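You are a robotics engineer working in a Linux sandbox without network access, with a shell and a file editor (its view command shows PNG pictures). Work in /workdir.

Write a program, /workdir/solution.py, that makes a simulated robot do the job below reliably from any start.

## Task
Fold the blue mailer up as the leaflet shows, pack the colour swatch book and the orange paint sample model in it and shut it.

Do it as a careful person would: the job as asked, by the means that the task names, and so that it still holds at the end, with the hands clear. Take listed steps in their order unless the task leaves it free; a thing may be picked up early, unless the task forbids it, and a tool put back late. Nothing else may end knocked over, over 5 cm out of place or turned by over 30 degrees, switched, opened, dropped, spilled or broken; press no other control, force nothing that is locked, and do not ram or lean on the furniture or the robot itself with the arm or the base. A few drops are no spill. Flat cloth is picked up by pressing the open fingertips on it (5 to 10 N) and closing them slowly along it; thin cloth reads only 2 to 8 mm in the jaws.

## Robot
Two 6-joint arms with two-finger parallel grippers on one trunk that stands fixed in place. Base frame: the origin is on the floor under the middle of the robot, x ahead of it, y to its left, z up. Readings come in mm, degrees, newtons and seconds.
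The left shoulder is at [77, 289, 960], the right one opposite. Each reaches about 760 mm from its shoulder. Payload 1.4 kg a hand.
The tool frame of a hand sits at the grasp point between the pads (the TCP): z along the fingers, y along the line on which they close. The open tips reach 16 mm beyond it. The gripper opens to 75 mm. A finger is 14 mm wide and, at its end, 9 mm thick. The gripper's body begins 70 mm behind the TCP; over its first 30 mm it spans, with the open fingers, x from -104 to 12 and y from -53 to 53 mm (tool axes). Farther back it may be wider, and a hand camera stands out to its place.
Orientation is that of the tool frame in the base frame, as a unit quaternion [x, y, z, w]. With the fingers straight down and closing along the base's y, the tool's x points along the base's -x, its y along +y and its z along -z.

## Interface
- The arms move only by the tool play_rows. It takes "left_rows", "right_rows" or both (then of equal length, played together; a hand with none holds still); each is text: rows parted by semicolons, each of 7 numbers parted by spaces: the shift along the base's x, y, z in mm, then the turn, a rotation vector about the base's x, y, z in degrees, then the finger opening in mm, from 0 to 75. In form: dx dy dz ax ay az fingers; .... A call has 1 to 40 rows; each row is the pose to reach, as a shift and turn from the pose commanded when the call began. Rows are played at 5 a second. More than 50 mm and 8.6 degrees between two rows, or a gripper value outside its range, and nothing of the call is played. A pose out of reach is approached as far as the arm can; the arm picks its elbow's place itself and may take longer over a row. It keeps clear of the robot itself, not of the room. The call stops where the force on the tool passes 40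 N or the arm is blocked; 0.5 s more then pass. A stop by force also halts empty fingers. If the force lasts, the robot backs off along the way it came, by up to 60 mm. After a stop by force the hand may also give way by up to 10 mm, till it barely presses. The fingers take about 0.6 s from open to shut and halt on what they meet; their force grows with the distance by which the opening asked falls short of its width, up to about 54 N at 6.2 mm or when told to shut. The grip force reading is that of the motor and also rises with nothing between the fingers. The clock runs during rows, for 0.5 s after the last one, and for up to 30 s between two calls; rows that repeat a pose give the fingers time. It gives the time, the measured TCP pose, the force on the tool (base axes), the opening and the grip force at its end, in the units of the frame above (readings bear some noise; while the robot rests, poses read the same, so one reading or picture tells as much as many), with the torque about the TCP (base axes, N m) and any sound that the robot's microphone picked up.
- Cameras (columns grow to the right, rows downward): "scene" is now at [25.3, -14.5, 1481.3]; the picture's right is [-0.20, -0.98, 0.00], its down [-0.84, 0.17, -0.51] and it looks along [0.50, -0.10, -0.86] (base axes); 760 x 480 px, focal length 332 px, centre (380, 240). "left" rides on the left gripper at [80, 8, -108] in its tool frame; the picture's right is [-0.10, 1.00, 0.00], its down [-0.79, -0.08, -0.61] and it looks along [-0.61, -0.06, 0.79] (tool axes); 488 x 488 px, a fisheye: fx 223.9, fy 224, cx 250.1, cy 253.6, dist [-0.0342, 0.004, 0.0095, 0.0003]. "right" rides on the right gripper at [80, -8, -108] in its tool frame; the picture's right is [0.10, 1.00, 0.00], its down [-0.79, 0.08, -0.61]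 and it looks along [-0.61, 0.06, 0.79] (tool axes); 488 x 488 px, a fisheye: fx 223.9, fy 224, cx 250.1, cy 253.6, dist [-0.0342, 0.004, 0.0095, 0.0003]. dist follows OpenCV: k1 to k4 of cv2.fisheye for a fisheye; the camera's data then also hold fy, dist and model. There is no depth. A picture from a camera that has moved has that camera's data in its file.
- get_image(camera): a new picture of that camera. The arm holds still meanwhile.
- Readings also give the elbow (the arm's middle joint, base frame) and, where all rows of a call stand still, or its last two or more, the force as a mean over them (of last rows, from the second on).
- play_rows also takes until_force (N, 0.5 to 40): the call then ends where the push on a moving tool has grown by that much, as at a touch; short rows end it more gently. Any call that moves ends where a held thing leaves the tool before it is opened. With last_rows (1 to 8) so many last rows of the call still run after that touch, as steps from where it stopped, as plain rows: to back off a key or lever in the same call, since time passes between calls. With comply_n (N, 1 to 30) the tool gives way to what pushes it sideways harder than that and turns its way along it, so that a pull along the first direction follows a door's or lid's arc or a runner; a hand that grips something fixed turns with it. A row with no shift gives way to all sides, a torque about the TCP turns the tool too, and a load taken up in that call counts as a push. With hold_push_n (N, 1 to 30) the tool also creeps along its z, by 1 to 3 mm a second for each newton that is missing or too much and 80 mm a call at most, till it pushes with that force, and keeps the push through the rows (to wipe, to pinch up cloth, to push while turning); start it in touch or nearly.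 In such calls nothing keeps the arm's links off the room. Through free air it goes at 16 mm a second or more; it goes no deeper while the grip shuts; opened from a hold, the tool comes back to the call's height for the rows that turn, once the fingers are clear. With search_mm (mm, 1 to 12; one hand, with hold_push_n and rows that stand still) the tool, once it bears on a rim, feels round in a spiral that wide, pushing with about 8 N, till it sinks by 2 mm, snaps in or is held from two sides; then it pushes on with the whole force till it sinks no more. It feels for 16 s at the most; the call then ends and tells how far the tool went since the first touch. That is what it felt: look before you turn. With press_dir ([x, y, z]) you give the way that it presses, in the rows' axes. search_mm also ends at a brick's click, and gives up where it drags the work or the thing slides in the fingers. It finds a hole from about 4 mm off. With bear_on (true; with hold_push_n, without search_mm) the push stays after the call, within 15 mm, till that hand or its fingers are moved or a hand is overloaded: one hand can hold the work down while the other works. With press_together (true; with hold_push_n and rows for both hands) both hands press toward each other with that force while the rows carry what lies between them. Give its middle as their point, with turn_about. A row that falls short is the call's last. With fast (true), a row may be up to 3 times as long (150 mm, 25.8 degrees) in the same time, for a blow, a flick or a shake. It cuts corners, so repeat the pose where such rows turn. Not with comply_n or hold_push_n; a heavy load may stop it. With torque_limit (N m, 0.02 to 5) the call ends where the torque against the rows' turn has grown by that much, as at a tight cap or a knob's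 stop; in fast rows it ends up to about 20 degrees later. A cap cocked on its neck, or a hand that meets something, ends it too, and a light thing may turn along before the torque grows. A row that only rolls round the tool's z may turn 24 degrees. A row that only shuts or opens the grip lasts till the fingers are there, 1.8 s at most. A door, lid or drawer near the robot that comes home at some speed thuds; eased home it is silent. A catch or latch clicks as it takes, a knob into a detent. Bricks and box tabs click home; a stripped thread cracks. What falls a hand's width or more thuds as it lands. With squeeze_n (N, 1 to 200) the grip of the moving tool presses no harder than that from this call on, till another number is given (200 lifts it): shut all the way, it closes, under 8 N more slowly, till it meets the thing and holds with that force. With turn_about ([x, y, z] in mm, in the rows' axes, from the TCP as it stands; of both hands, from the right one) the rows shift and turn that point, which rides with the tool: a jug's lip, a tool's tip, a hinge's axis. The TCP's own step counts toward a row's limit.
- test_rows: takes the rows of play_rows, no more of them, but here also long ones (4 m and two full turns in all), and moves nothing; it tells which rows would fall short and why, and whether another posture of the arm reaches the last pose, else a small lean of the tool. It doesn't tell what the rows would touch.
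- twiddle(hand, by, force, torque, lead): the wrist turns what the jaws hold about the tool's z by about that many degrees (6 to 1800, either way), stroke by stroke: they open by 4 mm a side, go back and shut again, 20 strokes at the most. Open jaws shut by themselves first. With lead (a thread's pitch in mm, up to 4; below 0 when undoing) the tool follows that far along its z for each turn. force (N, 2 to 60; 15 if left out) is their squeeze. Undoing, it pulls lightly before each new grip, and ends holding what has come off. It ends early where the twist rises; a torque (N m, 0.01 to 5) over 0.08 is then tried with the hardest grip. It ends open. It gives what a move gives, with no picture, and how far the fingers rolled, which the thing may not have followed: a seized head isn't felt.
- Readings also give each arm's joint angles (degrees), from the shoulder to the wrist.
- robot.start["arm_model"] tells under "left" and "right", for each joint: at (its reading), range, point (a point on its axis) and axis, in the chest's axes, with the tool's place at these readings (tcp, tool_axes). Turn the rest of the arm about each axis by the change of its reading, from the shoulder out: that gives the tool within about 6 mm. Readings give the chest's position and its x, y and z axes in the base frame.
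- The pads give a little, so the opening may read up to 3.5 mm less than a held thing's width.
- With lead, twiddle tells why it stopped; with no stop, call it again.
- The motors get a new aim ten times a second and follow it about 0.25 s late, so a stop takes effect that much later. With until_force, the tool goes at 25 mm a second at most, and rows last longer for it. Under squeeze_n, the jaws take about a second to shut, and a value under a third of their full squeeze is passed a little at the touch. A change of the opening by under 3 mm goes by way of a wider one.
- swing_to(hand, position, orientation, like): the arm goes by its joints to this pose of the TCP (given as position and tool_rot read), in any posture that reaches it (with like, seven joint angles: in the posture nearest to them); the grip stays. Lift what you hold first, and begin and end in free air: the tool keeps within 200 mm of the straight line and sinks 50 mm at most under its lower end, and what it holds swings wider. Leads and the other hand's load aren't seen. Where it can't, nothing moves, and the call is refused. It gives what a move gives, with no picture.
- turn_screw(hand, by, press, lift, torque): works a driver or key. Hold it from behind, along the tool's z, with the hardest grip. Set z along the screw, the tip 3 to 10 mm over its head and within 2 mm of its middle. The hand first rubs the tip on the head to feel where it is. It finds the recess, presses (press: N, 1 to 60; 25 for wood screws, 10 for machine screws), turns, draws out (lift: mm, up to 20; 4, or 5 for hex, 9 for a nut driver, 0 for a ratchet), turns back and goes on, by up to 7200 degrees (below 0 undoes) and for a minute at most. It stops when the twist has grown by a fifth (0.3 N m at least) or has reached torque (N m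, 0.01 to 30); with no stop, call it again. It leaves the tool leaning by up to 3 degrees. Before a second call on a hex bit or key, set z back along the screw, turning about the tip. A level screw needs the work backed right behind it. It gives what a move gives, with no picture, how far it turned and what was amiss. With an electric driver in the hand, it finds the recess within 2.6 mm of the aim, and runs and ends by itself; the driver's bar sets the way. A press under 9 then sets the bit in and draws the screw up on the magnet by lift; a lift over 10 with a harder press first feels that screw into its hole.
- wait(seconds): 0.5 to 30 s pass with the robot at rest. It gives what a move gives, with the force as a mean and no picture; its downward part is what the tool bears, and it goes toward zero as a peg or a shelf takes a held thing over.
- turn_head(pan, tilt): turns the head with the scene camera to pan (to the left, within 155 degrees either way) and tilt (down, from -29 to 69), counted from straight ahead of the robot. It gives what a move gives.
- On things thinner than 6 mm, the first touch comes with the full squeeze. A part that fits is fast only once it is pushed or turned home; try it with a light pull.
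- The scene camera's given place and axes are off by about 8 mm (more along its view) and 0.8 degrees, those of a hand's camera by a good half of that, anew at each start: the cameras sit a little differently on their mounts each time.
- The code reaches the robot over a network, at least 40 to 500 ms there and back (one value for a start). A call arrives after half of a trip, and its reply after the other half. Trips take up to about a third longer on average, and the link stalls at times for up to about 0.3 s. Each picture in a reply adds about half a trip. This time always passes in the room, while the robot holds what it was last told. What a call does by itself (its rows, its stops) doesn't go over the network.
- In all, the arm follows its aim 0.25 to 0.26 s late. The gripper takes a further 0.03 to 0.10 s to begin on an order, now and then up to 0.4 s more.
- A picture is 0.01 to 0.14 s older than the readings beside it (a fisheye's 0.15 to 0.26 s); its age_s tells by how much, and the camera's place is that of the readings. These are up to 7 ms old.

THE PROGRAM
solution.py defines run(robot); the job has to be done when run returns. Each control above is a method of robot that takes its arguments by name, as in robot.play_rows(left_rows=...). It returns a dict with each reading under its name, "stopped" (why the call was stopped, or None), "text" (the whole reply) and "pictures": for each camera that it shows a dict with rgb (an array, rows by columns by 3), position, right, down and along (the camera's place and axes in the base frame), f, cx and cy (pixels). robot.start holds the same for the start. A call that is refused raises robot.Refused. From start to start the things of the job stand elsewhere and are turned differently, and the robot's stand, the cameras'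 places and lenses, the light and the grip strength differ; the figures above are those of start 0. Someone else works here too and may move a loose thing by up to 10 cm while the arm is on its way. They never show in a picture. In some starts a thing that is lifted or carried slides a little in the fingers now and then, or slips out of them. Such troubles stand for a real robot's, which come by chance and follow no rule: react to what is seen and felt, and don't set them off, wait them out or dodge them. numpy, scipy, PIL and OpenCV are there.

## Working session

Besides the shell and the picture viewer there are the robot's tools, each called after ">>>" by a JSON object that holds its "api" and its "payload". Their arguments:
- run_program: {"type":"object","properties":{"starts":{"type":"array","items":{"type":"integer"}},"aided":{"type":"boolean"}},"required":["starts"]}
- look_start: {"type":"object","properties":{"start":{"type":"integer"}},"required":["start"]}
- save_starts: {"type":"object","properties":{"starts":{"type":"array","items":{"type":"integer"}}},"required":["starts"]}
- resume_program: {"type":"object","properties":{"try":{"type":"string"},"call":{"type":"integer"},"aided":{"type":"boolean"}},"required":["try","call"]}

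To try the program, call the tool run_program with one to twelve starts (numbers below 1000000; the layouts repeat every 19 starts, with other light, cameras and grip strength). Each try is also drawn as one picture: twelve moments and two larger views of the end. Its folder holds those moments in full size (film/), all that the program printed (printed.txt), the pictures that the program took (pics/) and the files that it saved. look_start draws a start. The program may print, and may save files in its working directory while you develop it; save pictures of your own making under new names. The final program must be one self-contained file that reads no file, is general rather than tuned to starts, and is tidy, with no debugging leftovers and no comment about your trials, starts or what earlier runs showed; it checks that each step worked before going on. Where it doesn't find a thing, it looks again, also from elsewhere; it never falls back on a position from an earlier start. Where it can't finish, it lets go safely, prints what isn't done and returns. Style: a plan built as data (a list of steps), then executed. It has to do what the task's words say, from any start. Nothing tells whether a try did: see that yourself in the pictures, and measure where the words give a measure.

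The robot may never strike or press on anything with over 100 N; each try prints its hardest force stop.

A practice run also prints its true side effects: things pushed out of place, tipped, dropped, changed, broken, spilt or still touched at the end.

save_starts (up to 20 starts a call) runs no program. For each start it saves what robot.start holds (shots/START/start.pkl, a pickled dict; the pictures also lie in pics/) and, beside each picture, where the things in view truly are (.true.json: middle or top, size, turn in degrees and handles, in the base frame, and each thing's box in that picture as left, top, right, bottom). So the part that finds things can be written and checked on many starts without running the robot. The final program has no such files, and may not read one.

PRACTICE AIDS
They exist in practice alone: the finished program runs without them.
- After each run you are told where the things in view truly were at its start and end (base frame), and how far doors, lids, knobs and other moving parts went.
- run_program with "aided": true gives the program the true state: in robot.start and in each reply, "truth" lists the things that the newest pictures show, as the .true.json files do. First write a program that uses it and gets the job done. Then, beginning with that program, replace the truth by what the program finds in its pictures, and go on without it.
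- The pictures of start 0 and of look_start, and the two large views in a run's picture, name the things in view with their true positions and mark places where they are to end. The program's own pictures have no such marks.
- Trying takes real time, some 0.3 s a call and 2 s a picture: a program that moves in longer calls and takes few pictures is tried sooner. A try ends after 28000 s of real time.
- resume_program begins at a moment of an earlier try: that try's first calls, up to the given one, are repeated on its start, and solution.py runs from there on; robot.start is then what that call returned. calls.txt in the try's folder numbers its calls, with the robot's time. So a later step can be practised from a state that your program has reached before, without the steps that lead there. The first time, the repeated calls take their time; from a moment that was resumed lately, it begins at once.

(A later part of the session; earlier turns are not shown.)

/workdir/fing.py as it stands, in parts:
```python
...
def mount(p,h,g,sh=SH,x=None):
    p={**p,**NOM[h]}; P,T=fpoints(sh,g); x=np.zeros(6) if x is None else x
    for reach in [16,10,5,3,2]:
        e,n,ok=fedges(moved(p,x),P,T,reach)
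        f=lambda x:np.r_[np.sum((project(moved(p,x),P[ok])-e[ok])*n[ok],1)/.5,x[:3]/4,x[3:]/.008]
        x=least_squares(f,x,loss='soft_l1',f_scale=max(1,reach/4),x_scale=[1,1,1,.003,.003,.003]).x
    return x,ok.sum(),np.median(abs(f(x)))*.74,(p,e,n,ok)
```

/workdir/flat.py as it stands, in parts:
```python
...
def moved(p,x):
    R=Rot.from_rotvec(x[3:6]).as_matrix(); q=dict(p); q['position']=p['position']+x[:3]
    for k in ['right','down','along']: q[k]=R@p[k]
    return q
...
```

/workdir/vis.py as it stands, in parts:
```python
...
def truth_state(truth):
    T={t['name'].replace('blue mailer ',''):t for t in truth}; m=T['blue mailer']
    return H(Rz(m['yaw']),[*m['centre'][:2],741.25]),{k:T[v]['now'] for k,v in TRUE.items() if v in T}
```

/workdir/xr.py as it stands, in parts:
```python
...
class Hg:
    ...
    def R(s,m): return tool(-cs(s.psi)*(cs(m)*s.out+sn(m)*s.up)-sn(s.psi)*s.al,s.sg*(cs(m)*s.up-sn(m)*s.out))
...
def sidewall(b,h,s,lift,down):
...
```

>>> {"api": "run_program", "payload": {"starts": [4,23,42,6,10], "aided": true}}

```text
start 4: the program ran to its end; ended at 36 s after 18 calls; force stops 0; side effects: sample box is still touched; picture: runs/022_start4/film.png
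truly, at the start (base frame, mm): blue mailer middle [452.0, 178.0, 741.0], turned -66.0 degrees; colour swatch book middle [567.0, -295.0, 752.0], turned -179.0 degrees; blue mailer inside top [456.0, 180.0, 743.0], turned -66.0 degrees; orange paint sample model middle [562.0, -219.0, 753.0], turned -174.0 degrees; blue mailer front wall middle [377.0, 145.0, 741.0], turned to 0.0 degrees (shut 90.0, open 0.0); blue mailer left front ear middle [335.0, 243.0, 741.0], turned to -0.0 degrees (shut 90.0, open 0.0); blue mailer right front ear middle [422.0, 47.0, 741.0], turned to -0.0 degrees (shut 90.0, open 0.0); blue mailer left outer wall middle [404.0, 287.0, 741.0], turned to -0.0 degrees (shut 90.0, open 0.0); blue mailer left wall top middle [390.0, 318.0, 741.0], turned to -0.0 degrees (shut 90.0, open 0.0); blue mailer right outer wall middle [501.0, 69.0, 741.0], turned to -0.0 degrees (shut 90.0, open 0.0); blue mailer back wall middle [527.0, 211.0, 741.0], turned to -0.0 degrees (shut 90.0, open 0.0); blue mailer left inner wall middle [376.0, 348.0, 741.0], turned to -0.0 degrees (shut 90.0, open 0.0); blue mailer left back ear middle [482.0, 309.0, 741.0], turned to 0.0 degrees (shut 90.0, open 0.0); blue mailer right wall top middle [514.0, 38.0, 741.0], turned to -0.0 degrees (shut 90.0, open 0.0); blue mailer right back ear middle [569.0, 113.0, 741.0], turned to 0.0 degrees (shut 90.0, open 0.0); blue mailer right inner wall middle [528.0, 8.0, 741.0], turned to -0.0 degrees (shut 90.0, open 0.0)
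truly, at the end (base frame, mm): blue mailer middle [461.0, 162.0, 742.0], turned -83.0 degrees; colour swatch book middle [567.0, -295.0, 752.0], turned -179.0 degrees; blue mailer inside top [465.0, 162.0, 743.0], turned -83.0 degrees; orange paint sample model middle [562.0, -219.0, 753.0], turned -174.0 degrees; blue mailer left lid wing middle [610.0, 279.0, 747.0], turned to 15.4 degrees (shut 90.0, open 0.0); blue mailer front wall middle [379.0, 152.0, 742.0], turned to 0.1 degrees (shut 90.0, open 0.0); blue mailer left back ear middle [528.0, 278.0, 742.0], turned to 0.4 degrees (shut 90.0, open 0.0); blue mailer right front ear middle [393.0, 45.0, 742.0], turned to 0.0 degrees (shut 90.0, open 0.0); blue mailer right outer wall middle [475.0, 44.0, 742.0], turned to 0.1 degrees (shut 90.0, open 0.0); blue mailer back wall middle [542.0, 172.0, 742.0], turned to -0.0 degrees (shut 90.0, open 0.0); blue mailer left front ear middle [368.0, 259.0, 742.0], turned to 0.1 degrees (shut 90.0, open 0.0); blue mailer lid middle [622.0, 181.0, 742.0], turned to 0.0 degrees (shut 90.0, open 0.0); blue mailer left outer wall middle [446.0, 280.0, 742.0], turned to 0.0 degrees (shut 90.0, open 0.0); blue mailer right wall top middle [479.0, 10.0, 742.0], turned to 0.0 degrees (shut 90.0, open 0.0); blue mailer right back ear middle [553.0, 65.0, 742.0], turned to 0.1 degrees (shut 90.0, open 0.0); blue mailer left wall top middle [442.0, 314.0, 742.0], turned to -0.0 degrees (shut 90.0, open 0.0)
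truly, parts that move: blue mailer front wall turns from 90 (shut) to 0 (open) degrees: 0 at the start, 0 to 0.1 on the way, 0.1 at the end; blue mailer left front ear turns from 90 (shut) to 0 (open) degrees: -0 at the start, -0 to 0.1 on the way, 0.1 at the end; blue mailer right front ear turns from 90 (shut) to 0 (open) degrees: -0 at the start, -0 to -0 on the way, 0 at the end; blue mailer left outer wall turns from 90 (shut) to 0 (open) degrees: -0 at the start, -0 to -0 on the way, 0 at the end; blue mailer left wall top turns from 90 (shut) to 0 (open) degrees: -0 at the start, -0 to -0 on the way, -0 at the end; blue mailer right outer wall turns from 90 (shut) to 0 (open) degrees: -0 at the start, -0 to 0.1 on the way, 0.1 at the end; blue mailer back wall turns from 90 (shut) to 0 (open) degrees: -0 at the start, -0.1 to -0 on the way, -0 at the end; blue mailer left inner wall turns from 90 (shut) to 0 (open) degrees: -0 at the start, -0 to -0 on the way, -0 at the end

start 23: the program ran to its end; ended at 40 s after 18 calls; force stops 0; side effects: sample box is still touched; sample box left dust is still touched; picture: runs/022_start23/film.png
truly, at the start (base frame, mm): blue mailer middle [452.0, 178.0, 741.0], turned -66.0 degrees; colour swatch book middle [567.0, -295.0, 752.0], turned -179.0 degrees; blue mailer inside top [456.0, 180.0, 743.0], turned -66.0 degrees; orange paint sample model middle [562.0, -219.0, 753.0], turned -174.0 degrees; blue mailer left inner wall middle [376.0, 348.0, 741.0], turned to -0.0 degrees (shut 90.0, open 0.0); blue mailer left wall top middle [390.0, 318.0, 741.0], turned to -0.0 degrees (shut 90.0, open 0.0); blue mailer left outer wall middle [404.0, 287.0, 741.0], turned to -0.0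 degrees (shut 90.0, open 0.0); blue mailer left back ear middle [482.0, 309.0, 741.0], turned to 0.0 degrees (shut 90.0, open 0.0); blue mailer left front ear middle [335.0, 243.0, 741.0], turned to -0.0 degrees (shut 90.0, open 0.0); blue mailer left lid wing middle [560.0, 335.0, 741.0], turned to 0.0 degrees (shut 90.0, open 0.0); white sample tray middle [565.0, -259.0, 745.0], turned -177.0 degrees; blue mailer back wall middle [527.0, 211.0, 741.0], turned to -0.0 degrees (shut 90.0, open 0.0); blue mailer front wall middle [377.0, 145.0, 741.0], turned to 0.0 degrees (shut 90.0, open 0.0); blue mailer lid middle [600.0, 244.0, 741.0], turned to -0.0 degrees (shut 90.0, open 0.0)
truly, at the end (base frame, mm): blue mailer middle [465.0, 165.0, 744.0], turned -86.0 degrees; colour swatch book middle [567.0, -295.0, 752.0], turned -179.0 degrees; blue mailer inside top [469.0, 165.0, 746.0], turned -86.0 degrees; orange paint sample model middle [562.0, -219.0, 753.0], turned -174.0 degrees; blue mailer left lid wing middle [619.0, 271.0, 769.0], turned to 31.7 degrees (shut 90.0, open 0.0); blue mailer front wall middle [384.0, 159.0, 742.0], turned to 2.7 degrees (shut 90.0, open 0.0); blue mailer left back ear middle [538.0, 277.0, 749.0], turned to 0.3 degrees (shut 90.0, open 0.0); blue mailer right front ear middle [392.0, 52.0, 742.0], turned to 0.1 degrees (shut 90.0, open 0.0); blue mailer right outer wall middle [473.0, 46.0, 744.0], turned to 0.2 degrees (shut 90.0, open 0.0); blue mailer back wall middle [547.0, 170.0, 749.0], turned to 2.8 degrees (shut 90.0, open 0.0); blue mailer lid middle [627.0, 175.0, 758.0], turned to 0.6 degrees (shut 90.0, open 0.0); blue mailer left front ear middle [378.0, 267.0, 742.0], turned to 0.0 degrees (shut 90.0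, open 0.0); blue mailer right wall top middle [475.0, 12.0, 744.0], turned to -0.0 degrees (shut 90.0, open 0.0); blue mailer left outer wall middle [457.0, 283.0, 744.0], turned to 0.0 degrees (shut 90.0, open 0.0); blue mailer left wall top middle [455.0, 317.0, 744.0], turned to -0.0 degrees (shut 90.0, open 0.0); blue mailer right back ear middle [552.0, 63.0, 749.0], turned to 0.1 degrees (shut 90.0, open 0.0)
truly, parts that move: blue mailer left inner wall turns from 90 (shut) to 0 (open) degrees: -0 at the start, -0 to -0 on the way, -0 at the end; blue mailer left wall top turns from 90 (shut) to 0 (open) degrees: -0 at the start, -0 to -0 on the way, -0 at the end; blue mailer left outer wall turns from 90 (shut) to 0 (open) degrees: -0 at the start, -0 to 0.1 on the way, 0 at the end; blue mailer left back ear turns from 90 (shut) to 0 (open) degrees: 0 at the start, 0 to 0.3 on the way, 0.3 at the end; blue mailer left front ear turns from 90 (shut) to 0 (open) degrees: -0 at the start, -0 to -0 on the way, 0 at the end; blue mailer left lid wing turns from 90 (shut) to 0 (open) degrees: 0 at the start, 0 to 41.6 on the way, 31.7 at the end; blue mailer back wall turns from 90 (shut) to 0 (open) degrees: -0 at the start, -0.1 to 2.8 on the way, 2.8 at the end; blue mailer front wall turns from 90 (shut) to 0 (open) degrees: 0 at the start, 0 to 2.7 on the way, 2.7 at the end

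start 42: the program ran to its end; ended at 125 s after 66 calls; force stops 2, the hardest at 40 N; side effects: none; picture: runs/022_start42/film.png
truly, at the start (base frame, mm): blue mailer middle [452.0, 178.0, 741.0], turned -66.0 degrees; colour swatch book middle [567.0, -295.0, 752.0], turned -179.0 degrees; blue mailer inside top [456.0, 180.0, 743.0], turned -66.0 degrees; orange paint sample model middle [562.0, -219.0, 753.0], turned -174.0 degrees; blue mailer left inner wall middle [376.0, 348.0, 741.0], turned to -0.0 degrees (shut 90.0, open 0.0); blue mailer left wall top middle [390.0, 318.0, 741.0], turned to -0.0 degrees (shut 90.0, open 0.0); blue mailer left outer wall middle [404.0, 287.0, 741.0], turned to -0.0 degrees (shut 90.0, open 0.0); blue mailer left front ear middle [335.0, 243.0, 741.0], turned to -0.0 degrees (shut 90.0, open 0.0); blue mailer left back ear middle [482.0, 309.0, 741.0], turned to 0.0 degrees (shut 90.0, open 0.0); blue mailer left lid wing middle [560.0, 335.0, 741.0], turned to 0.0 degrees (shut 90.0, open 0.0); white sample tray middle [565.0, -259.0, 745.0], turned -177.0 degrees; blue mailer front wall middle [377.0, 145.0, 741.0], turned to 0.0 degrees (shut 90.0, open 0.0); blue mailer back wall middle [527.0, 211.0, 741.0], turned to -0.0 degrees (shut 90.0, open 0.0)
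truly, at the end (base frame, mm): blue mailer middle [439.0, 116.0, 742.0], turned -76.0 degrees; colour swatch book middle [567.0, -295.0, 752.0], turned -179.0 degrees; blue mailer inside top [442.0, 117.0, 743.0], turned -76.0 degrees; orange paint sample model middle [562.0, -219.0, 753.0], turned -174.0 degrees; blue mailer front wall middle [359.0, 96.0, 742.0], turned to 0.9 degrees (shut 90.0, open 0.0); blue mailer right front ear middle [387.0, -8.0, 742.0], turned to 0.1 degrees (shut 90.0, open 0.0); blue mailer right outer wall middle [467.0, 1.0, 742.0], turned to 0.4 degrees (shut 90.0, open 0.0); blue mailer right wall top middle [476.0, -32.0, 742.0], turned to -0.0 degrees (shut 90.0, open 0.0); blue mailer right inner wall middle [484.0, -64.0, 742.0], turned to -0.0 degrees (shut 90.0, open 0.0); blue mailer left outer wall middle [410.0, 232.0, 742.0], turned to 0.1 degrees (shut 90.0, open 0.0); blue mailer right back ear middle [543.0, 32.0, 742.0], turned to 0.1 degrees (shut 90.0, open 0.0); blue mailer back wall middle [518.0, 136.0, 742.0], turned to 0.0 degrees (shut 90.0, open 0.0); blue mailer left back ear middle [491.0, 240.0, 742.0], turned to 0.5 degrees (shut 90.0, open 0.0); blue mailer right lid wing middle [620.0, 59.0, 742.0], turned to 0.1 degrees (shut 90.0, open 0.0); blue mailer lid middle [596.0, 156.0, 742.0], turned to -0.1 degrees (shut 90.0, open 0.0); blue mailer left lid wing middle [572.0, 252.0, 746.0], turned to 12.2 degrees (shut 90.0, open 0.0)
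truly, parts that move: blue mailer left inner wall turns from 90 (shut) to 0 (open) degrees: -0 at the start, -0.1 to -0 on the way, -0.1 at the end; blue mailer left wall top turns from 90 (shut) to 0 (open) degrees: -0 at the start, -0.1 to -0 on the way, -0.1 at the end; blue mailer left outer wall turns from 90 (shut) to 0 (open) degrees: -0 at the start, -0 to 0.1 on the way, 0.1 at the end; blue mailer left front ear turns from 90 (shut) to 0 (open) degrees: -0 at the start, -0 to 0.1 on the way, 0.1 at the end; blue mailer left back ear turns from 90 (shut) to 0 (open) degrees: 0 at the start, 0 to 0.5 on the way, 0.5 at the end; blue mailer left lid wing turns from 90 (shut) to 0 (open) degrees: 0 at the start, 0 to 12.7 on the way, 12.2 at the end; blue mailer front wall turns from 90 (shut) to 0 (open) degrees: 0 at the start, 0 to 1 on the way, 0.9 at the end; blue mailer back wall turns from 90 (shut) to 0 (open) degrees: -0 at the start, -0 to 0.1 on the way, 0 at the end

start 6: the program ran to its end; ended at 213 s after 110 calls; force stops 0; side effects: none; picture: runs/022_start6/film.png
truly, at the start (base frame, mm): blue mailer middle [481.0, 114.0, 741.0], turned -77.0 degrees; colour swatch book middle [475.0, -227.0, 752.0], turned -91.0 degrees; blue mailer inside top [485.0, 115.0, 743.0], turned -77.0 degrees; orange paint sample model middle [399.0, -228.0, 753.0], turned -86.0 degrees; blue mailer left front ear middle [378.0, 200.0, 741.0], turned to -0.0 degrees (shut 90.0, open 0.0); blue mailer front wall middle [402.0, 95.0, 741.0], turned to 0.0 degrees (shut 90.0, open 0.0); blue mailer left outer wall middle [454.0, 230.0, 741.0], turned to -0.0 degrees (shut 90.0, open 0.0); blue mailer left wall top middle [446.0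, 263.0, 741.0], turned to -0.0 degrees (shut 90.0, open 0.0); blue mailer left inner wall middle [438.0, 295.0, 741.0], turned to -0.0 degrees (shut 90.0, open 0.0); blue mailer left back ear middle [535.0, 237.0, 741.0], turned to 0.0 degrees (shut 90.0, open 0.0); blue mailer right front ear middle [427.0, -9.0, 741.0], turned to -0.0 degrees (shut 90.0, open 0.0); blue mailer back wall middle [561.0, 133.0, 741.0], turned to -0.0 degrees (shut 90.0, open 0.0); blue mailer right outer wall middle [508.0, -2.0, 741.0], turned to -0.0 degrees (shut 90.0, open 0.0); blue mailer right wall top middle [516.0, -35.0, 741.0], turned to -0.0 degrees (shut 90.0, open 0.0); blue mailer right back ear middle [584.0, 28.0, 741.0], turned to 0.0 degrees (shut 90.0, open 0.0); blue mailer left lid wing middle [616.0, 248.0, 741.0], turned to 0.0 degrees (shut 90.0, open 0.0)
truly, at the end (base frame, mm): blue mailer middle [481.0, 114.0, 741.0], turned -77.0 degrees; colour swatch book middle [475.0, -227.0, 752.0], turned -91.0 degrees; blue mailer inside top [485.0, 115.0, 743.0], turned -77.0 degrees; orange paint sample model middle [399.0, -228.0, 753.0], turned -86.0 degrees; blue mailer right front ear middle [427.0, -9.0, 741.0], turned to -0.0 degrees (shut 90.0, open 0.0); blue mailer right inner wall middle [524.0, -67.0, 741.0], turned to -0.0 degrees (shut 90.0, open 0.0); blue mailer right wall top middle [516.0, -35.0, 741.0], turned to -0.0 degrees (shut 90.0, open 0.0); blue mailer right outer wall middle [508.0, -2.0, 741.0], turned to -0.0 degrees (shut 90.0, open 0.0); white sample tray middle [439.0, -228.0, 745.0], turned -89.0 degrees; blue mailer front wall middle [402.0, 95.0, 741.0], turned to 0.0 degrees (shut 90.0, open 0.0); blue mailer right back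 ear middle [584.0, 28.0, 741.0], turned to 0.0 degrees (shut 90.0, open 0.0); blue mailer left inner wall middle [438.0, 295.0, 741.0], turned to -0.0 degrees (shut 90.0, open 0.0); blue mailer left front ear middle [378.0, 200.0, 741.0], turned to -0.0 degrees (shut 90.0, open 0.0); blue mailer left wall top middle [446.0, 263.0, 741.0], turned to -0.0 degrees (shut 90.0, open 0.0); blue mailer back wall middle [561.0, 133.0, 741.0], turned to -0.0 degrees (shut 90.0, open 0.0); blue mailer left outer wall middle [454.0, 230.0, 741.0], turned to -0.0 degrees (shut 90.0, open 0.0)
truly, parts that move: blue mailer left front ear turns from 90 (shut) to 0 (open) degrees: -0 at the start, -0 to -0 on the way, -0 at the end; blue mailer front wall turns from 90 (shut) to 0 (open) degrees: 0 at the start, 0 to 0 on the way, 0 at the end; blue mailer left outer wall turns from 90 (shut) to 0 (open) degrees: -0 at the start, -0 to -0 on the way, -0 at the end; blue mailer left wall top turns from 90 (shut) to 0 (open) degrees: -0 at the start, -0 to -0 on the way, -0 at the end; blue mailer left inner wall turns from 90 (shut) to 0 (open) degrees: -0 at the start, -0 to -0 on the way, -0 at the end; blue mailer left back ear turns from 90 (shut) to 0 (open) degrees: 0 at the start, 0 to 0 on the way, 0 at the end; blue mailer right front ear turns from 90 (shut) to 0 (open) degrees: -0 at the start, -0 to -0 on the way, -0 at the end; blue mailer back wall turns from 90 (shut) to 0 (open) degrees: -0 at the start, -0 to -0 on the way, -0 at the end

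start 10: the program ran to its end; ended at 167 s after 110 calls; force stops 0; side effects: none; picture: runs/022_start10/film.png
truly, at the start (base frame, mm): blue mailer middle [439.0, 159.0, 741.0], turned -115.0 degrees; colour swatch book middle [530.0, -186.0, 752.0], turned -82.0 degrees; blue mailer inside top [443.0, 157.0, 743.0], turned -115.0 degrees; orange paint sample model middle [455.0, -199.0, 753.0], turned -77.0 degrees; blue mailer right front ear middle [321.0, 95.0, 741.0], turned to -0.0 degrees (shut 90.0, open 0.0); blue mailer front wall middle [365.0, 193.0, 741.0], turned to 0.0 degrees (shut 90.0, open 0.0); blue mailer right outer wall middle [389.0, 51.0, 741.0], turned to -0.0 degrees (shut 90.0, open 0.0); blue mailer right wall top middle [375.0, 20.0, 741.0], turned to -0.0 degrees (shut 90.0, open 0.0); blue mailer right inner wall middle [361.0, -10.0, 741.0], turned to -0.0 degrees (shut 90.0, open 0.0); blue mailer left front ear middle [411.0, 290.0, 741.0], turned to -0.0 degrees (shut 90.0, open 0.0); blue mailer right back ear middle [467.0, 27.0, 741.0], turned to 0.0 degrees (shut 90.0, open 0.0); blue mailer back wall middle [514.0, 124.0, 741.0], turned to -0.0 degrees (shut 90.0, open 0.0); blue mailer left outer wall middle [489.0, 267.0, 741.0], turned to -0.0 degrees (shut 90.0, open 0.0); blue mailer left wall top middle [503.0, 297.0, 741.0], turned to -0.0 degrees (shut 90.0, open 0.0); blue mailer left back ear middle [557.0, 222.0, 741.0], turned to 0.0 degrees (shut 90.0, open 0.0); blue mailer right lid wing middle [545.0, 0.0, 741.0], turned to 0.0 degrees (shut 90.0, open 0.0)
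truly, at the end (base frame, mm): blue mailer middle [439.0, 159.0, 741.0], turned -115.0 degrees; colour swatch book middle [530.0, -186.0, 752.0], turned -82.0 degrees; blue mailer inside top [443.0, 157.0, 743.0], turned -115.0 degrees; orange paint sample model middle [455.0, -199.0, 753.0], turned -77.0 degrees; blue mailer right front ear middle [321.0, 95.0, 741.0], turned to -0.0 degrees (shut 90.0, open 0.0); blue mailer right outer wall middle [389.0, 51.0, 741.0], turned to -0.0 degrees (shut 90.0, open 0.0); blue mailer front wall middle [365.0, 193.0, 741.0], turned to 0.0 degrees (shut 90.0, open 0.0); blue mailer right wall top middle [375.0, 20.0, 741.0], turned to -0.0 degrees (shut 90.0, open 0.0); blue mailer right back ear middle [467.0, 27.0, 741.0], turned to 0.0 degrees (shut 90.0, open 0.0); blue mailer right inner wall middle [361.0, -10.0, 741.0], turned to -0.0 degrees (shut 90.0, open 0.0); blue mailer back wall middle [514.0, 124.0, 741.0], turned to -0.0 degrees (shut 90.0, open 0.0); blue mailer left front ear middle [411.0, 290.0, 741.0], turned to -0.0 degrees (shut 90.0, open 0.0); blue mailer left outer wall middle [489.0, 267.0, 741.0], turned to -0.0 degrees (shut 90.0, open 0.0); blue mailer right lid wing middle [545.0, 0.0, 741.0], turned to 0.0 degrees (shut 90.0, open 0.0); blue mailer left back ear middle [557.0, 222.0, 741.0], turned to 0.0 degrees (shut 90.0, open 0.0); blue mailer lid middle [586.0, 90.0, 741.0], turned to -0.0 degrees (shut 90.0, open 0.0)
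truly, parts that move: blue mailer right front ear turns from 90 (shut) to 0 (open) degrees: -0 at the start, -0 to -0 on the way, -0 at the end; blue mailer front wall turns from 90 (shut) to 0 (open) degrees: 0 at the start, 0 to 0 on the way, 0 at the end; blue mailer right outer wall turns from 90 (shut) to 0 (open) degrees: -0 at the start, -0 to -0 on the way, -0 at the end; blue mailer right wall top turns from 90 (shut) to 0 (open) degrees: -0 at the start, -0 to -0 on the way, -0 at the end; blue mailer right inner wall turns from 90 (shut) to 0 (open) degrees: -0 at the start, -0 to -0 on the way, -0 at the end; blue mailer left front ear turns from 90 (shut) to 0 (open) degrees: -0 at the start, -0 to -0 on the way, -0 at the end; blue mailer right back ear turns from 90 (shut) to 0 (open) degrees: 0 at the start, 0 to 0 on the way, 0 at the end; blue mailer back wall turns from 90 (shut) to 0 (open) degrees: -0 at the start, -0 to -0 on the way, -0 at the end
```

```bash
cd /workdir; ls -d runs/02[2-6]*; for r in runs/02[2-6]*_start{4,23,42}; do echo $r; cut -c1-170 $r/log.txt | grep -v '^calib' | sed 's/  */ /g'; done
```

```text
runs/022_start10
runs/022_start23
runs/022_start4
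runs/022_start42
runs/022_start6
runs/022_start4
 1 box [452.0, 178.0, 741.0] -66.0 0 | 
touchcal dz -0.1 lean -0.2
 (left the tool, row 9)
9 lift l tip -95 165 18 F -2 -4 21 op 45 box -3 1 1 y0 t0 | lw=13 
10 released l tip -103 171 26 F 0 0 0 op 75 box 3 5 1 y-2 t0 | lw=12 
 stopped: stopped in row 19 (right hand): the arm was blocked (hand on something outside); the commanded pose is now the measured one
13 press r tip 24 -24 1 F 2 -3 5 op 0 box -1 2 -0 y0 t0 | lw=12 
16 under wing l tip -123 176 6 F -5 -2 5 op 0 box 3 1 -0 y-2 t0 | lw=12 
Traceback (most recent call last):
 File "/workdir/xq.py", line 63, in main2
 try: f(b)
 ~^^^
 File "solution.py", line 32, in <lambda>
 def run(robot): main2(robot,{4:lambda b:B1(b,138,75),23:lambda b:B1(b,0,90),42:lambda b:B1(b,138,90),6:CAL,10:CAL})
 ~~^^^^^^^^^^
 File "solution.py", line 4, in B1
 b.look('scene'); park(b,R); Hg(b,L,'lw',174,-30,1).lift(); backwall(b,L,R,-1); park(b,R); b.look('scene'); b.upd()
 ~~~~~~~~^^^^^^^^^^
 File "/workdir/xr.py", line 105, in backwall
 b.follow(h,[S(-106,3,4),S(-98,0,10),S(-88,-4,18),S(-80,-8,28),S(-76,-10,38)],tag='B38')
 ~~~~~~~~^^^^^^^^^^^^^^^^^^^^^^^^^^^^^^^^^^^^^^^^^^^^^^^^^^^^^^^^^^^^^^^^^^^^^^^^^^^^^^^
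 File "/workdir/xq.py", line 21, in follow
 d=(ik(h,*s.cmd[h][:2])-s.qm(h))*keep; d*=min(1,most/max(abs(d).max(),1e-6)); p,R,g=s.W(h,*w); q=ik(h,p,R)
 ~~~^^^^^^
 File "/workdir/xp.py", line 21, in W
 if q is None or margin(h,p,R)<-2: s.bad(h,tip,q)
 ~~~~~^^^^^^^^^
 File "/workdir/xp.py", line 40, in bad
 if getattr(s.robot,'dry',False) is not True: s.save(); raise SystemExit('reach %s'%(a,))
 ^^^^^^^^^^^^^^^^^^^^^^^^^^^^^^^^^
SystemExit: reach ('left', array([-88. , 163.5, 32.2]), None)
runs/022_start23
 1 box [452.0, 178.0, 741.0] -66.0 0 | 
touchcal dz -1.9 lean -0.4
8 lift l tip -92 166 19 F 1 0 21 op 47 box -1 -1 1 y0 t0 | lw=42 
9 released l tip -107 174 32 F 2 4 -0 op 75 box 1 4 -0 y-1 t0 | lw=17 
 stopped: stopped in row 19 (right hand): the arm was blocked (hand on something outside); the commanded pose is now the measured one
12 press r tip 22 -23 1 F 1 -1 1 op 0 box 0 0 1 y0 t0 | lw=17 
15 under wing l tip -123 175 7 F -3 1 1 op 0 box 0 1 -0 y-1 t0 | lw=19 
Traceback (most recent call last):
 File "/workdir/xq.py", line 63, in main2
 try: f(b)
 ~^^^
 File "solution.py", line 32, in <lambda>
 def run(robot): main2(robot,{4:lambda b:B1(b,138,75),23:lambda b:B1(b,0,90),42:lambda b:B1(b,138,90),6:CAL,10:CAL})
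 ~~^^^^^^^^
 File "solution.py", line 4, in B1
 b.look('scene'); park(b,R); Hg(b,L,'lw',174,-30,1).lift(); backwall(b,L,R,-1); park(b,R); b.look('scene'); b.upd()
 ~~~~~~~~^^^^^^^^^^
 File "/workdir/xr.py", line 105, in backwall
 b.follow(h,[S(-106,3,4),S(-98,0,10),S(-88,-4,18),S(-80,-8,28),S(-76,-10,38)],tag='B38')
 ~~~~~~~~^^^^^^^^^^^^^^^^^^^^^^^^^^^^^^^^^^^^^^^^^^^^^^^^^^^^^^^^^^^^^^^^^^^^^^^^^^^^^^^
 File "/workdir/xq.py", line 21, in follow
 d=(ik(h,*s.cmd[h][:2])-s.qm(h))*keep; d*=min(1,most/max(abs(d).max(),1e-6)); p,R,g=s.W(h,*w); q=ik(h,p,R)
 ~~~^^^^^^
 File "/workdir/xp.py", line 21, in W
 if q is None or margin(h,p,R)<-2: s.bad(h,tip,q)
 ~~~~~^^^^^^^^^
 File "/workdir/xp.py", line 40, in bad
 if getattr(s.robot,'dry',False) is not True: s.save(); raise SystemExit('reach %s'%(a,))
 ^^^^^^^^^^^^^^^^^^^^^^^^^^^^^^^^^
SystemExit: reach ('left', array([-80. , 158.1, 47.6]), None)
runs/022_start42
 1 box [452.0, 178.0, 741.0] -66.0 0 | 
touchcal dz -0.3 lean -0.2
 (left the tool, row 9)
9 lift l tip -96 166 18 F -3 -3 23 op 44 box -2 1 1 y0 t0 | lw=12 
10 released l tip -103 171 24 F 1 3 -1 op 75 box 3 5 1 y-2 t0 | lw=12 
 stopped: stopped in row 19 (right hand): the arm was blocked (hand on something outside); the commanded pose is now the measured one
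13 press r tip 24 -23 1 F 1 -1 2 op 0 box -1 1 1 y-1 t0 | lw=12 
16 under wing l tip -126 178 7 F -5 2 3 op 0 box 1 1 -0 y-1 t0 | lw=12 
21 B38 l tip -75 149 63 F -2 4 -2 op 0 box 0 0 -0 y0 t0 | lw=12 
27 B90 l tip -73 61 115 F 0 4 -1 op 0 box 0 0 -0 y0 t0 | lw=12 
32 B130 l tip -72 -16 94 F 0 1 0 op 0 box 0 0 -0 y0 t0 | lw=12 
36 B rest l tip -165 131 74 F 3 -7 1 op 0 box 0 0 -0 y0 t0 | lw=12 
 extra ['row 2 (row 2: joint 6 at its end (1 is at the shoulder); short by 18.0 mm and 5.0 degrees)']
 39 box [434.0, 115.0, 742.0] -76.0 0 | LLW=12
touchcal dz -0.4 lean 1.4
45 lift l tip 60 -68 18 F 0 -1 20 op 55 box 0 0 -0 y0 t0 | lw=12 
46 released l tip 59 -86 21 F 3 2 -1 op 75 box 0 0 1 y0 t0 | lw=12 
 47 box [434.0, 115.0, 742.0] -76.0 0 | FW=1 LLW=12
touchcal dz 0.6 lean 1.3
 stopped: stopped in row 1 (left hand): the force on the tool passed its limit at 40 N (the readings are from after the stop); the commanded pose is now the measured on
53 lift l tip 58 -79 3 F -0 0 2 op 70 box 0 0 -0 y0 t0 | lw=12 
54 released l tip 52 -89 26 F 2 1 -1 op 75 box -0 4 1 y0 t0 | lw=12 
 55 box [438.0, 116.0, 742.0] -76.0 0 | FW=1 LLW=12
touchcal dz 0.0 lean 1.4
 stopped: stopped in row 2 (left hand): the force on the tool passed its limit at 40 N (the readings are from after the stop); the commanded pose is now the measured on
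61 lift l tip 49 -84 3 F 0 -0 2 op 66 box 0 0 1 y0 t0 | lw=12 
62 released l tip 52 -87 27 F 2 2 -0 op 75 box 0 1 1 y0 t0 | lw=12 
 63 box [439.0, 116.0, 742.0] -76.0 0 | FW=1 LLW=12
Traceback (most recent call last):
 File "/workdir/xq.py", line 63, in main2
 try: f(b)
 ~^^^
 File "solution.py", line 32, in <lambda>
 def run(robot): main2(robot,{4:lambda b:B1(b,138,75),23:lambda b:B1(b,0,90),42:lambda b:B1(b,138,90),6:CAL,10:CAL})
 ~~^^^^^^^^^^
 File "solution.py", line 5, in B1
 g=Hg(b,L,'F',55,-15,0); g.lift(); g.pinch(); g.turn(80)
 ~~~~~~~^^
 File "/workdir/xr.py", line 58, in pinch
 b.go(h,[E(a,40,25),E(a,40,25),E(a,40,8),E(a,40),E(a,gap(a)+8)]+[E(k,gap(k)) for k in np.linspace(a,m,5)]+[E(m,0)]*3,mm=15); s.at=m; s.r=Lp-ov; b.st('pinch ov%.0f'%ov,
 ~~~~^^^^^^^^^^^^^^^^^^^^^^^^^^^^^^^^^^^^^^^^^^^^^^^^^^^^^^^^^^^^^^^^^^^^^^^^^^^^^^^^^^^^^^^^^^^^^^^^^^^^^^^^^^^^^^^^^^^^^^
 File "/workdir/xp.py", line 33, in go
 r=s.move(**{h:[s.W(h,*w) for w in pts]},**k)
 File "/workdir/lib.py", line 101, in move
 r=s.call('play_rows',**kk,**k); j=i; i+=40
 File "/workdir/lib.py", line 71, in call
 r=getattr(s.robot,name)(**k); s.n+=1; s.note(r); s.log.append((name,k,{a:b for a,b in r.items()},{h:[np.copy(x) for x in c] for h,c in s.cmd.items()})); return r
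Refused: -1.06 is not a number from 0 to 75
```

```bash
cd /workdir
cat > cal.py <<'E'
from xr import *
out={}
for run in ('022_start6','022_start10'):
    log=pickle.load(open(f'runs/{run}/log.pkl','rb')); T={}
    for n,k,r,c in log:
        for t in r.get('truth') or []: T[t['name']]=t
    pose,ang=vis.truth_state(list(T.values())); last=None
    for n,k,r,c in log:
        if 'left_position' in r: last=r
        if n=='get_image' and k['camera']!='scene':
            h=k['camera']; p=r['pictures'][h]
            f=vis.fit([p],pose,{},[.01]*6,{n:.01 for n in PAN},[10,10,10,4,4,4],reaches=(30,20,14,10,6,4,3,2)); m=mount(p,h,last[h+'_opening'])
            out.setdefault((run,h),[]).append(dict(t=A(last[h+'_position']),R=Rot.from_quat(last[h+'_tool_rot']).as_matrix(),q=jq(last,h),n=f['n'],share=f['share'][0],cam={a:f['cams'][0][a] for a in('position','right','down','along')},nom={a:p[a] for a in('position','right','down','along')},m=m[0],mn=m[1],F=last[h+'_force']))
pickle.dump(out,open('cal.pkl','wb'))
for k,v in out.items():
    M=A([x['m'] for x in v])*[1,1,1,57.3,57.3,57.3]; print(k,[(x['n'],round(x['share'],2)) for x in v if x['share']<.9 or x['n']<80]); print(' mount',np.median(M,0).round(2),1.48*np.median(abs(M-np.median(M,0)),0).round(2))
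E
python3 cal.py
cat > cal2.py <<'E'
from xr import *
D=pickle.load(open('cal.pkl','rb')); ax=lambda p:np.c_[p['right'],p['down'],p['along']]
np.set_printoptions(precision=2)
def grav(h,q):
    def U(q):
        t,R,(sh,el,w4,W)=fk(h,q,True); return (1.2*(sh[2]+el[2])/2+1.2*(el[2]+w4[2])/2+.4*(w4[2]+W[2])/2+.9*(t+R@[-25,0,-105])[2])*9.81e-3
    return A([(U(q+d*.1)-U(q-d*.1))/np.radians(.2) for d in np.eye(6)])
for (run,h),v in D.items():
    v=[x for x in v if x['share']>.85 and x['n']>70]; m0=np.median([x['m'] for x in v],0); Q=[ik(h,x['t'],x['R']) for x in v]; G=[grav(h,q) for q in Q]
    def res(p,mode):
        o=[]; m=moved(NOM[h],m0+p[6:12]*[1,1,1,.01745,.01745,.01745])
        for x,q,g in zip(v,Q,G):
            d=p[:6]+(p[12:18]*g if mode>0 else 0)+(p[18:24]*np.tanh(g/.1) if mode>1 else 0); t,R=fk(h,q+d)
            Rt=ax(x['cam'])@ax(m).T; tt=x['cam']['position']-Rt@m['position']; o.append(np.r_[tt-t-p[24:27],rv(Rt@R.T)*2])
        return A(o)
    for mode in (0,1,2):
        s=least_squares(lambda p:np.r_[res(p,mode).ravel(),p[:6]/3,p[6:9]/.5,p[9:12]/.2,p[12:24]/2,p[24:27]/.5],np.zeros(27),loss='soft_l1'); r=res(s.x,mode)
        print(run,h,len(v),mode,'rms',r.std(0)/[1,1,1,2,2,2],'off',s.x[:6],*(['flex',s.x[13:17]] if mode else []),*(['play',s.x[19:24]] if mode>1 else []))
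    print('   mount',s.x[6:12],'base',s.x[24:27],'fk-vs-read',np.std([q-x['q'] for q,x in zip(Q,v)],0))
E
python3 cal2.py
```

```text
('022_start6', 'left') [(189, np.float64(0.84)), (200, np.float64(0.88))]
 mount [-2.2 -0.9  7.5 -0.1  0.3  0.1] [0.1 0.4 0.2 0.1 0.1 0.1]
('022_start6', 'right') []
 mount [-4.2  1.   5.8 -0.1  0.1 -0.4] [0.2 0.2 0.3 0.  0.1 0.1]
('022_start10', 'left') [(186, np.float64(0.81)), (185, np.float64(0.86)), (166, np.float64(0.71)), (185, np.float64(0.88)), (190, np.float64(0.74)), (198, np.float64(0.83))]
 mount [ 1.   0.7  1.5 -0.3  0.1 -0.1] [0.1 0.3 0.3 0.1 0.1 0.2]
('022_start10', 'right') [(163, np.float64(0.87)), (168, np.float64(0.86))]
 mount [-3.4 -3.6  2.8 -0.   0.5 -0.2] [0.2 0.5 0.3 0.1 0.  0.2]
022_start6 left 25 0 rms [1.18 1.68 1.19 0.19 0.4  0.19] off [ 0.16 -0.27  0.66  1.75  1.4   4.43]
022_start6 left 25 1 rms [0.75 1.68 1.14 0.19 0.33 0.19] off [ 0.1   0.57 -1.42  1.61  1.41  4.38] flex [ 0.08 -0.43 -0.45  0.28]
022_start6 left 25 2 rms [0.74 1.68 1.12 0.2  0.32 0.2 ] off [ 0.1   0.42 -0.96  1.65  1.41  4.38] flex [ 0.07 -0.4  -0.12  0.06] play [-0.18  0.41 -0.15  0.07  0.24]
   mount [ 0.33  0.01  0.01  0.03 -0.22 -0.01] base [ 7.76  0.27 -0.05] fk-vs-read [0.03 0.06 0.11 0.08 0.05 0.06]
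022_start6 right 26 0 rms [1.37 1.78 1.63 0.2  0.16 0.23] off [ 0.61 -0.5   1.23 -0.79  2.58 -2.55]
022_start6 right 26 1 rms [1.38 1.65 1.67 0.18 0.18 0.22] off [ 0.62 -1.18  0.73 -0.94  2.6  -2.53] flex [-0.05 -0.15 -0.23 -0.39]
022_start6 right 26 2 rms [1.38 1.63 1.69 0.18 0.18 0.22] off [ 0.63 -0.84  0.52 -0.97  2.62 -2.51] flex [-0.05 -0.14 -0.21  0.08] play [ 0.36 -0.23 -0.04 -0.16  0.17]
   mount [-0.02  0.18  0.02  0.15 -0.29 -0.07] base [-0.12  5.1  -0.07] fk-vs-read [0.04 0.06 0.12 0.12 0.06 0.07]
022_start10 left 22 0 rms [1.25 1.73 1.52 0.32 0.38 0.26] off [-0.42 -1.08  1.65 -1.56 -1.45 -3.07]
022_start10 left 22 1 rms [0.88 1.67 1.15 0.33 0.4  0.25] off [-0.4  -2.6   1.45 -1.25 -1.44 -3.1 ] flex [-0.13 -0.03 -1.11 -0.85]
022_start10 left 22 2 rms [0.87 1.66 1.15 0.31 0.4  0.24] off [-0.39 -1.82  1.   -1.22 -1.43 -3.1 ] flex [-0.13 -0.03 -1.08 -1.65] play [ 0.74 -0.43  0.    0.21 -0.26]
   mount [ 1.35  0.02  0.05 -0.12 -0.15  0.01] base [-0.03  0.18 -0.15] fk-vs-read [0.03 0.06 0.09 0.09 0.05 0.06]
022_start10 right 26 0 rms [1.16 1.18 2.27 0.25 0.3  0.32] off [ 0.25 -0.32  1.13 -1.85  0.44  1.33]
022_start10 right 26 1 rms [1.11 1.21 2.   0.24 0.27 0.34] off [ 0.33 -2.9   1.99 -2.08  0.47  1.4 ] flex [-0.2   0.07 -0.37 -1.1 ]
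022_start10 right 26 2 rms [1.15 1.21 1.98 0.25 0.26 0.35] off [ 0.33 -2.09  1.5  -2.09  0.47  1.41] flex [-0.2   0.11 -0.25 -0.8 ] play [ 0.83 -0.62 -0.12 -0.08 -0.06]
   mount [ 0.44  0.25 -1.05  0.09 -0.21 -0.09] base [-1.69  0.23  0.03] fk-vs-read [0.03 0.08 0.11 0.13 0.06 0.06]
```

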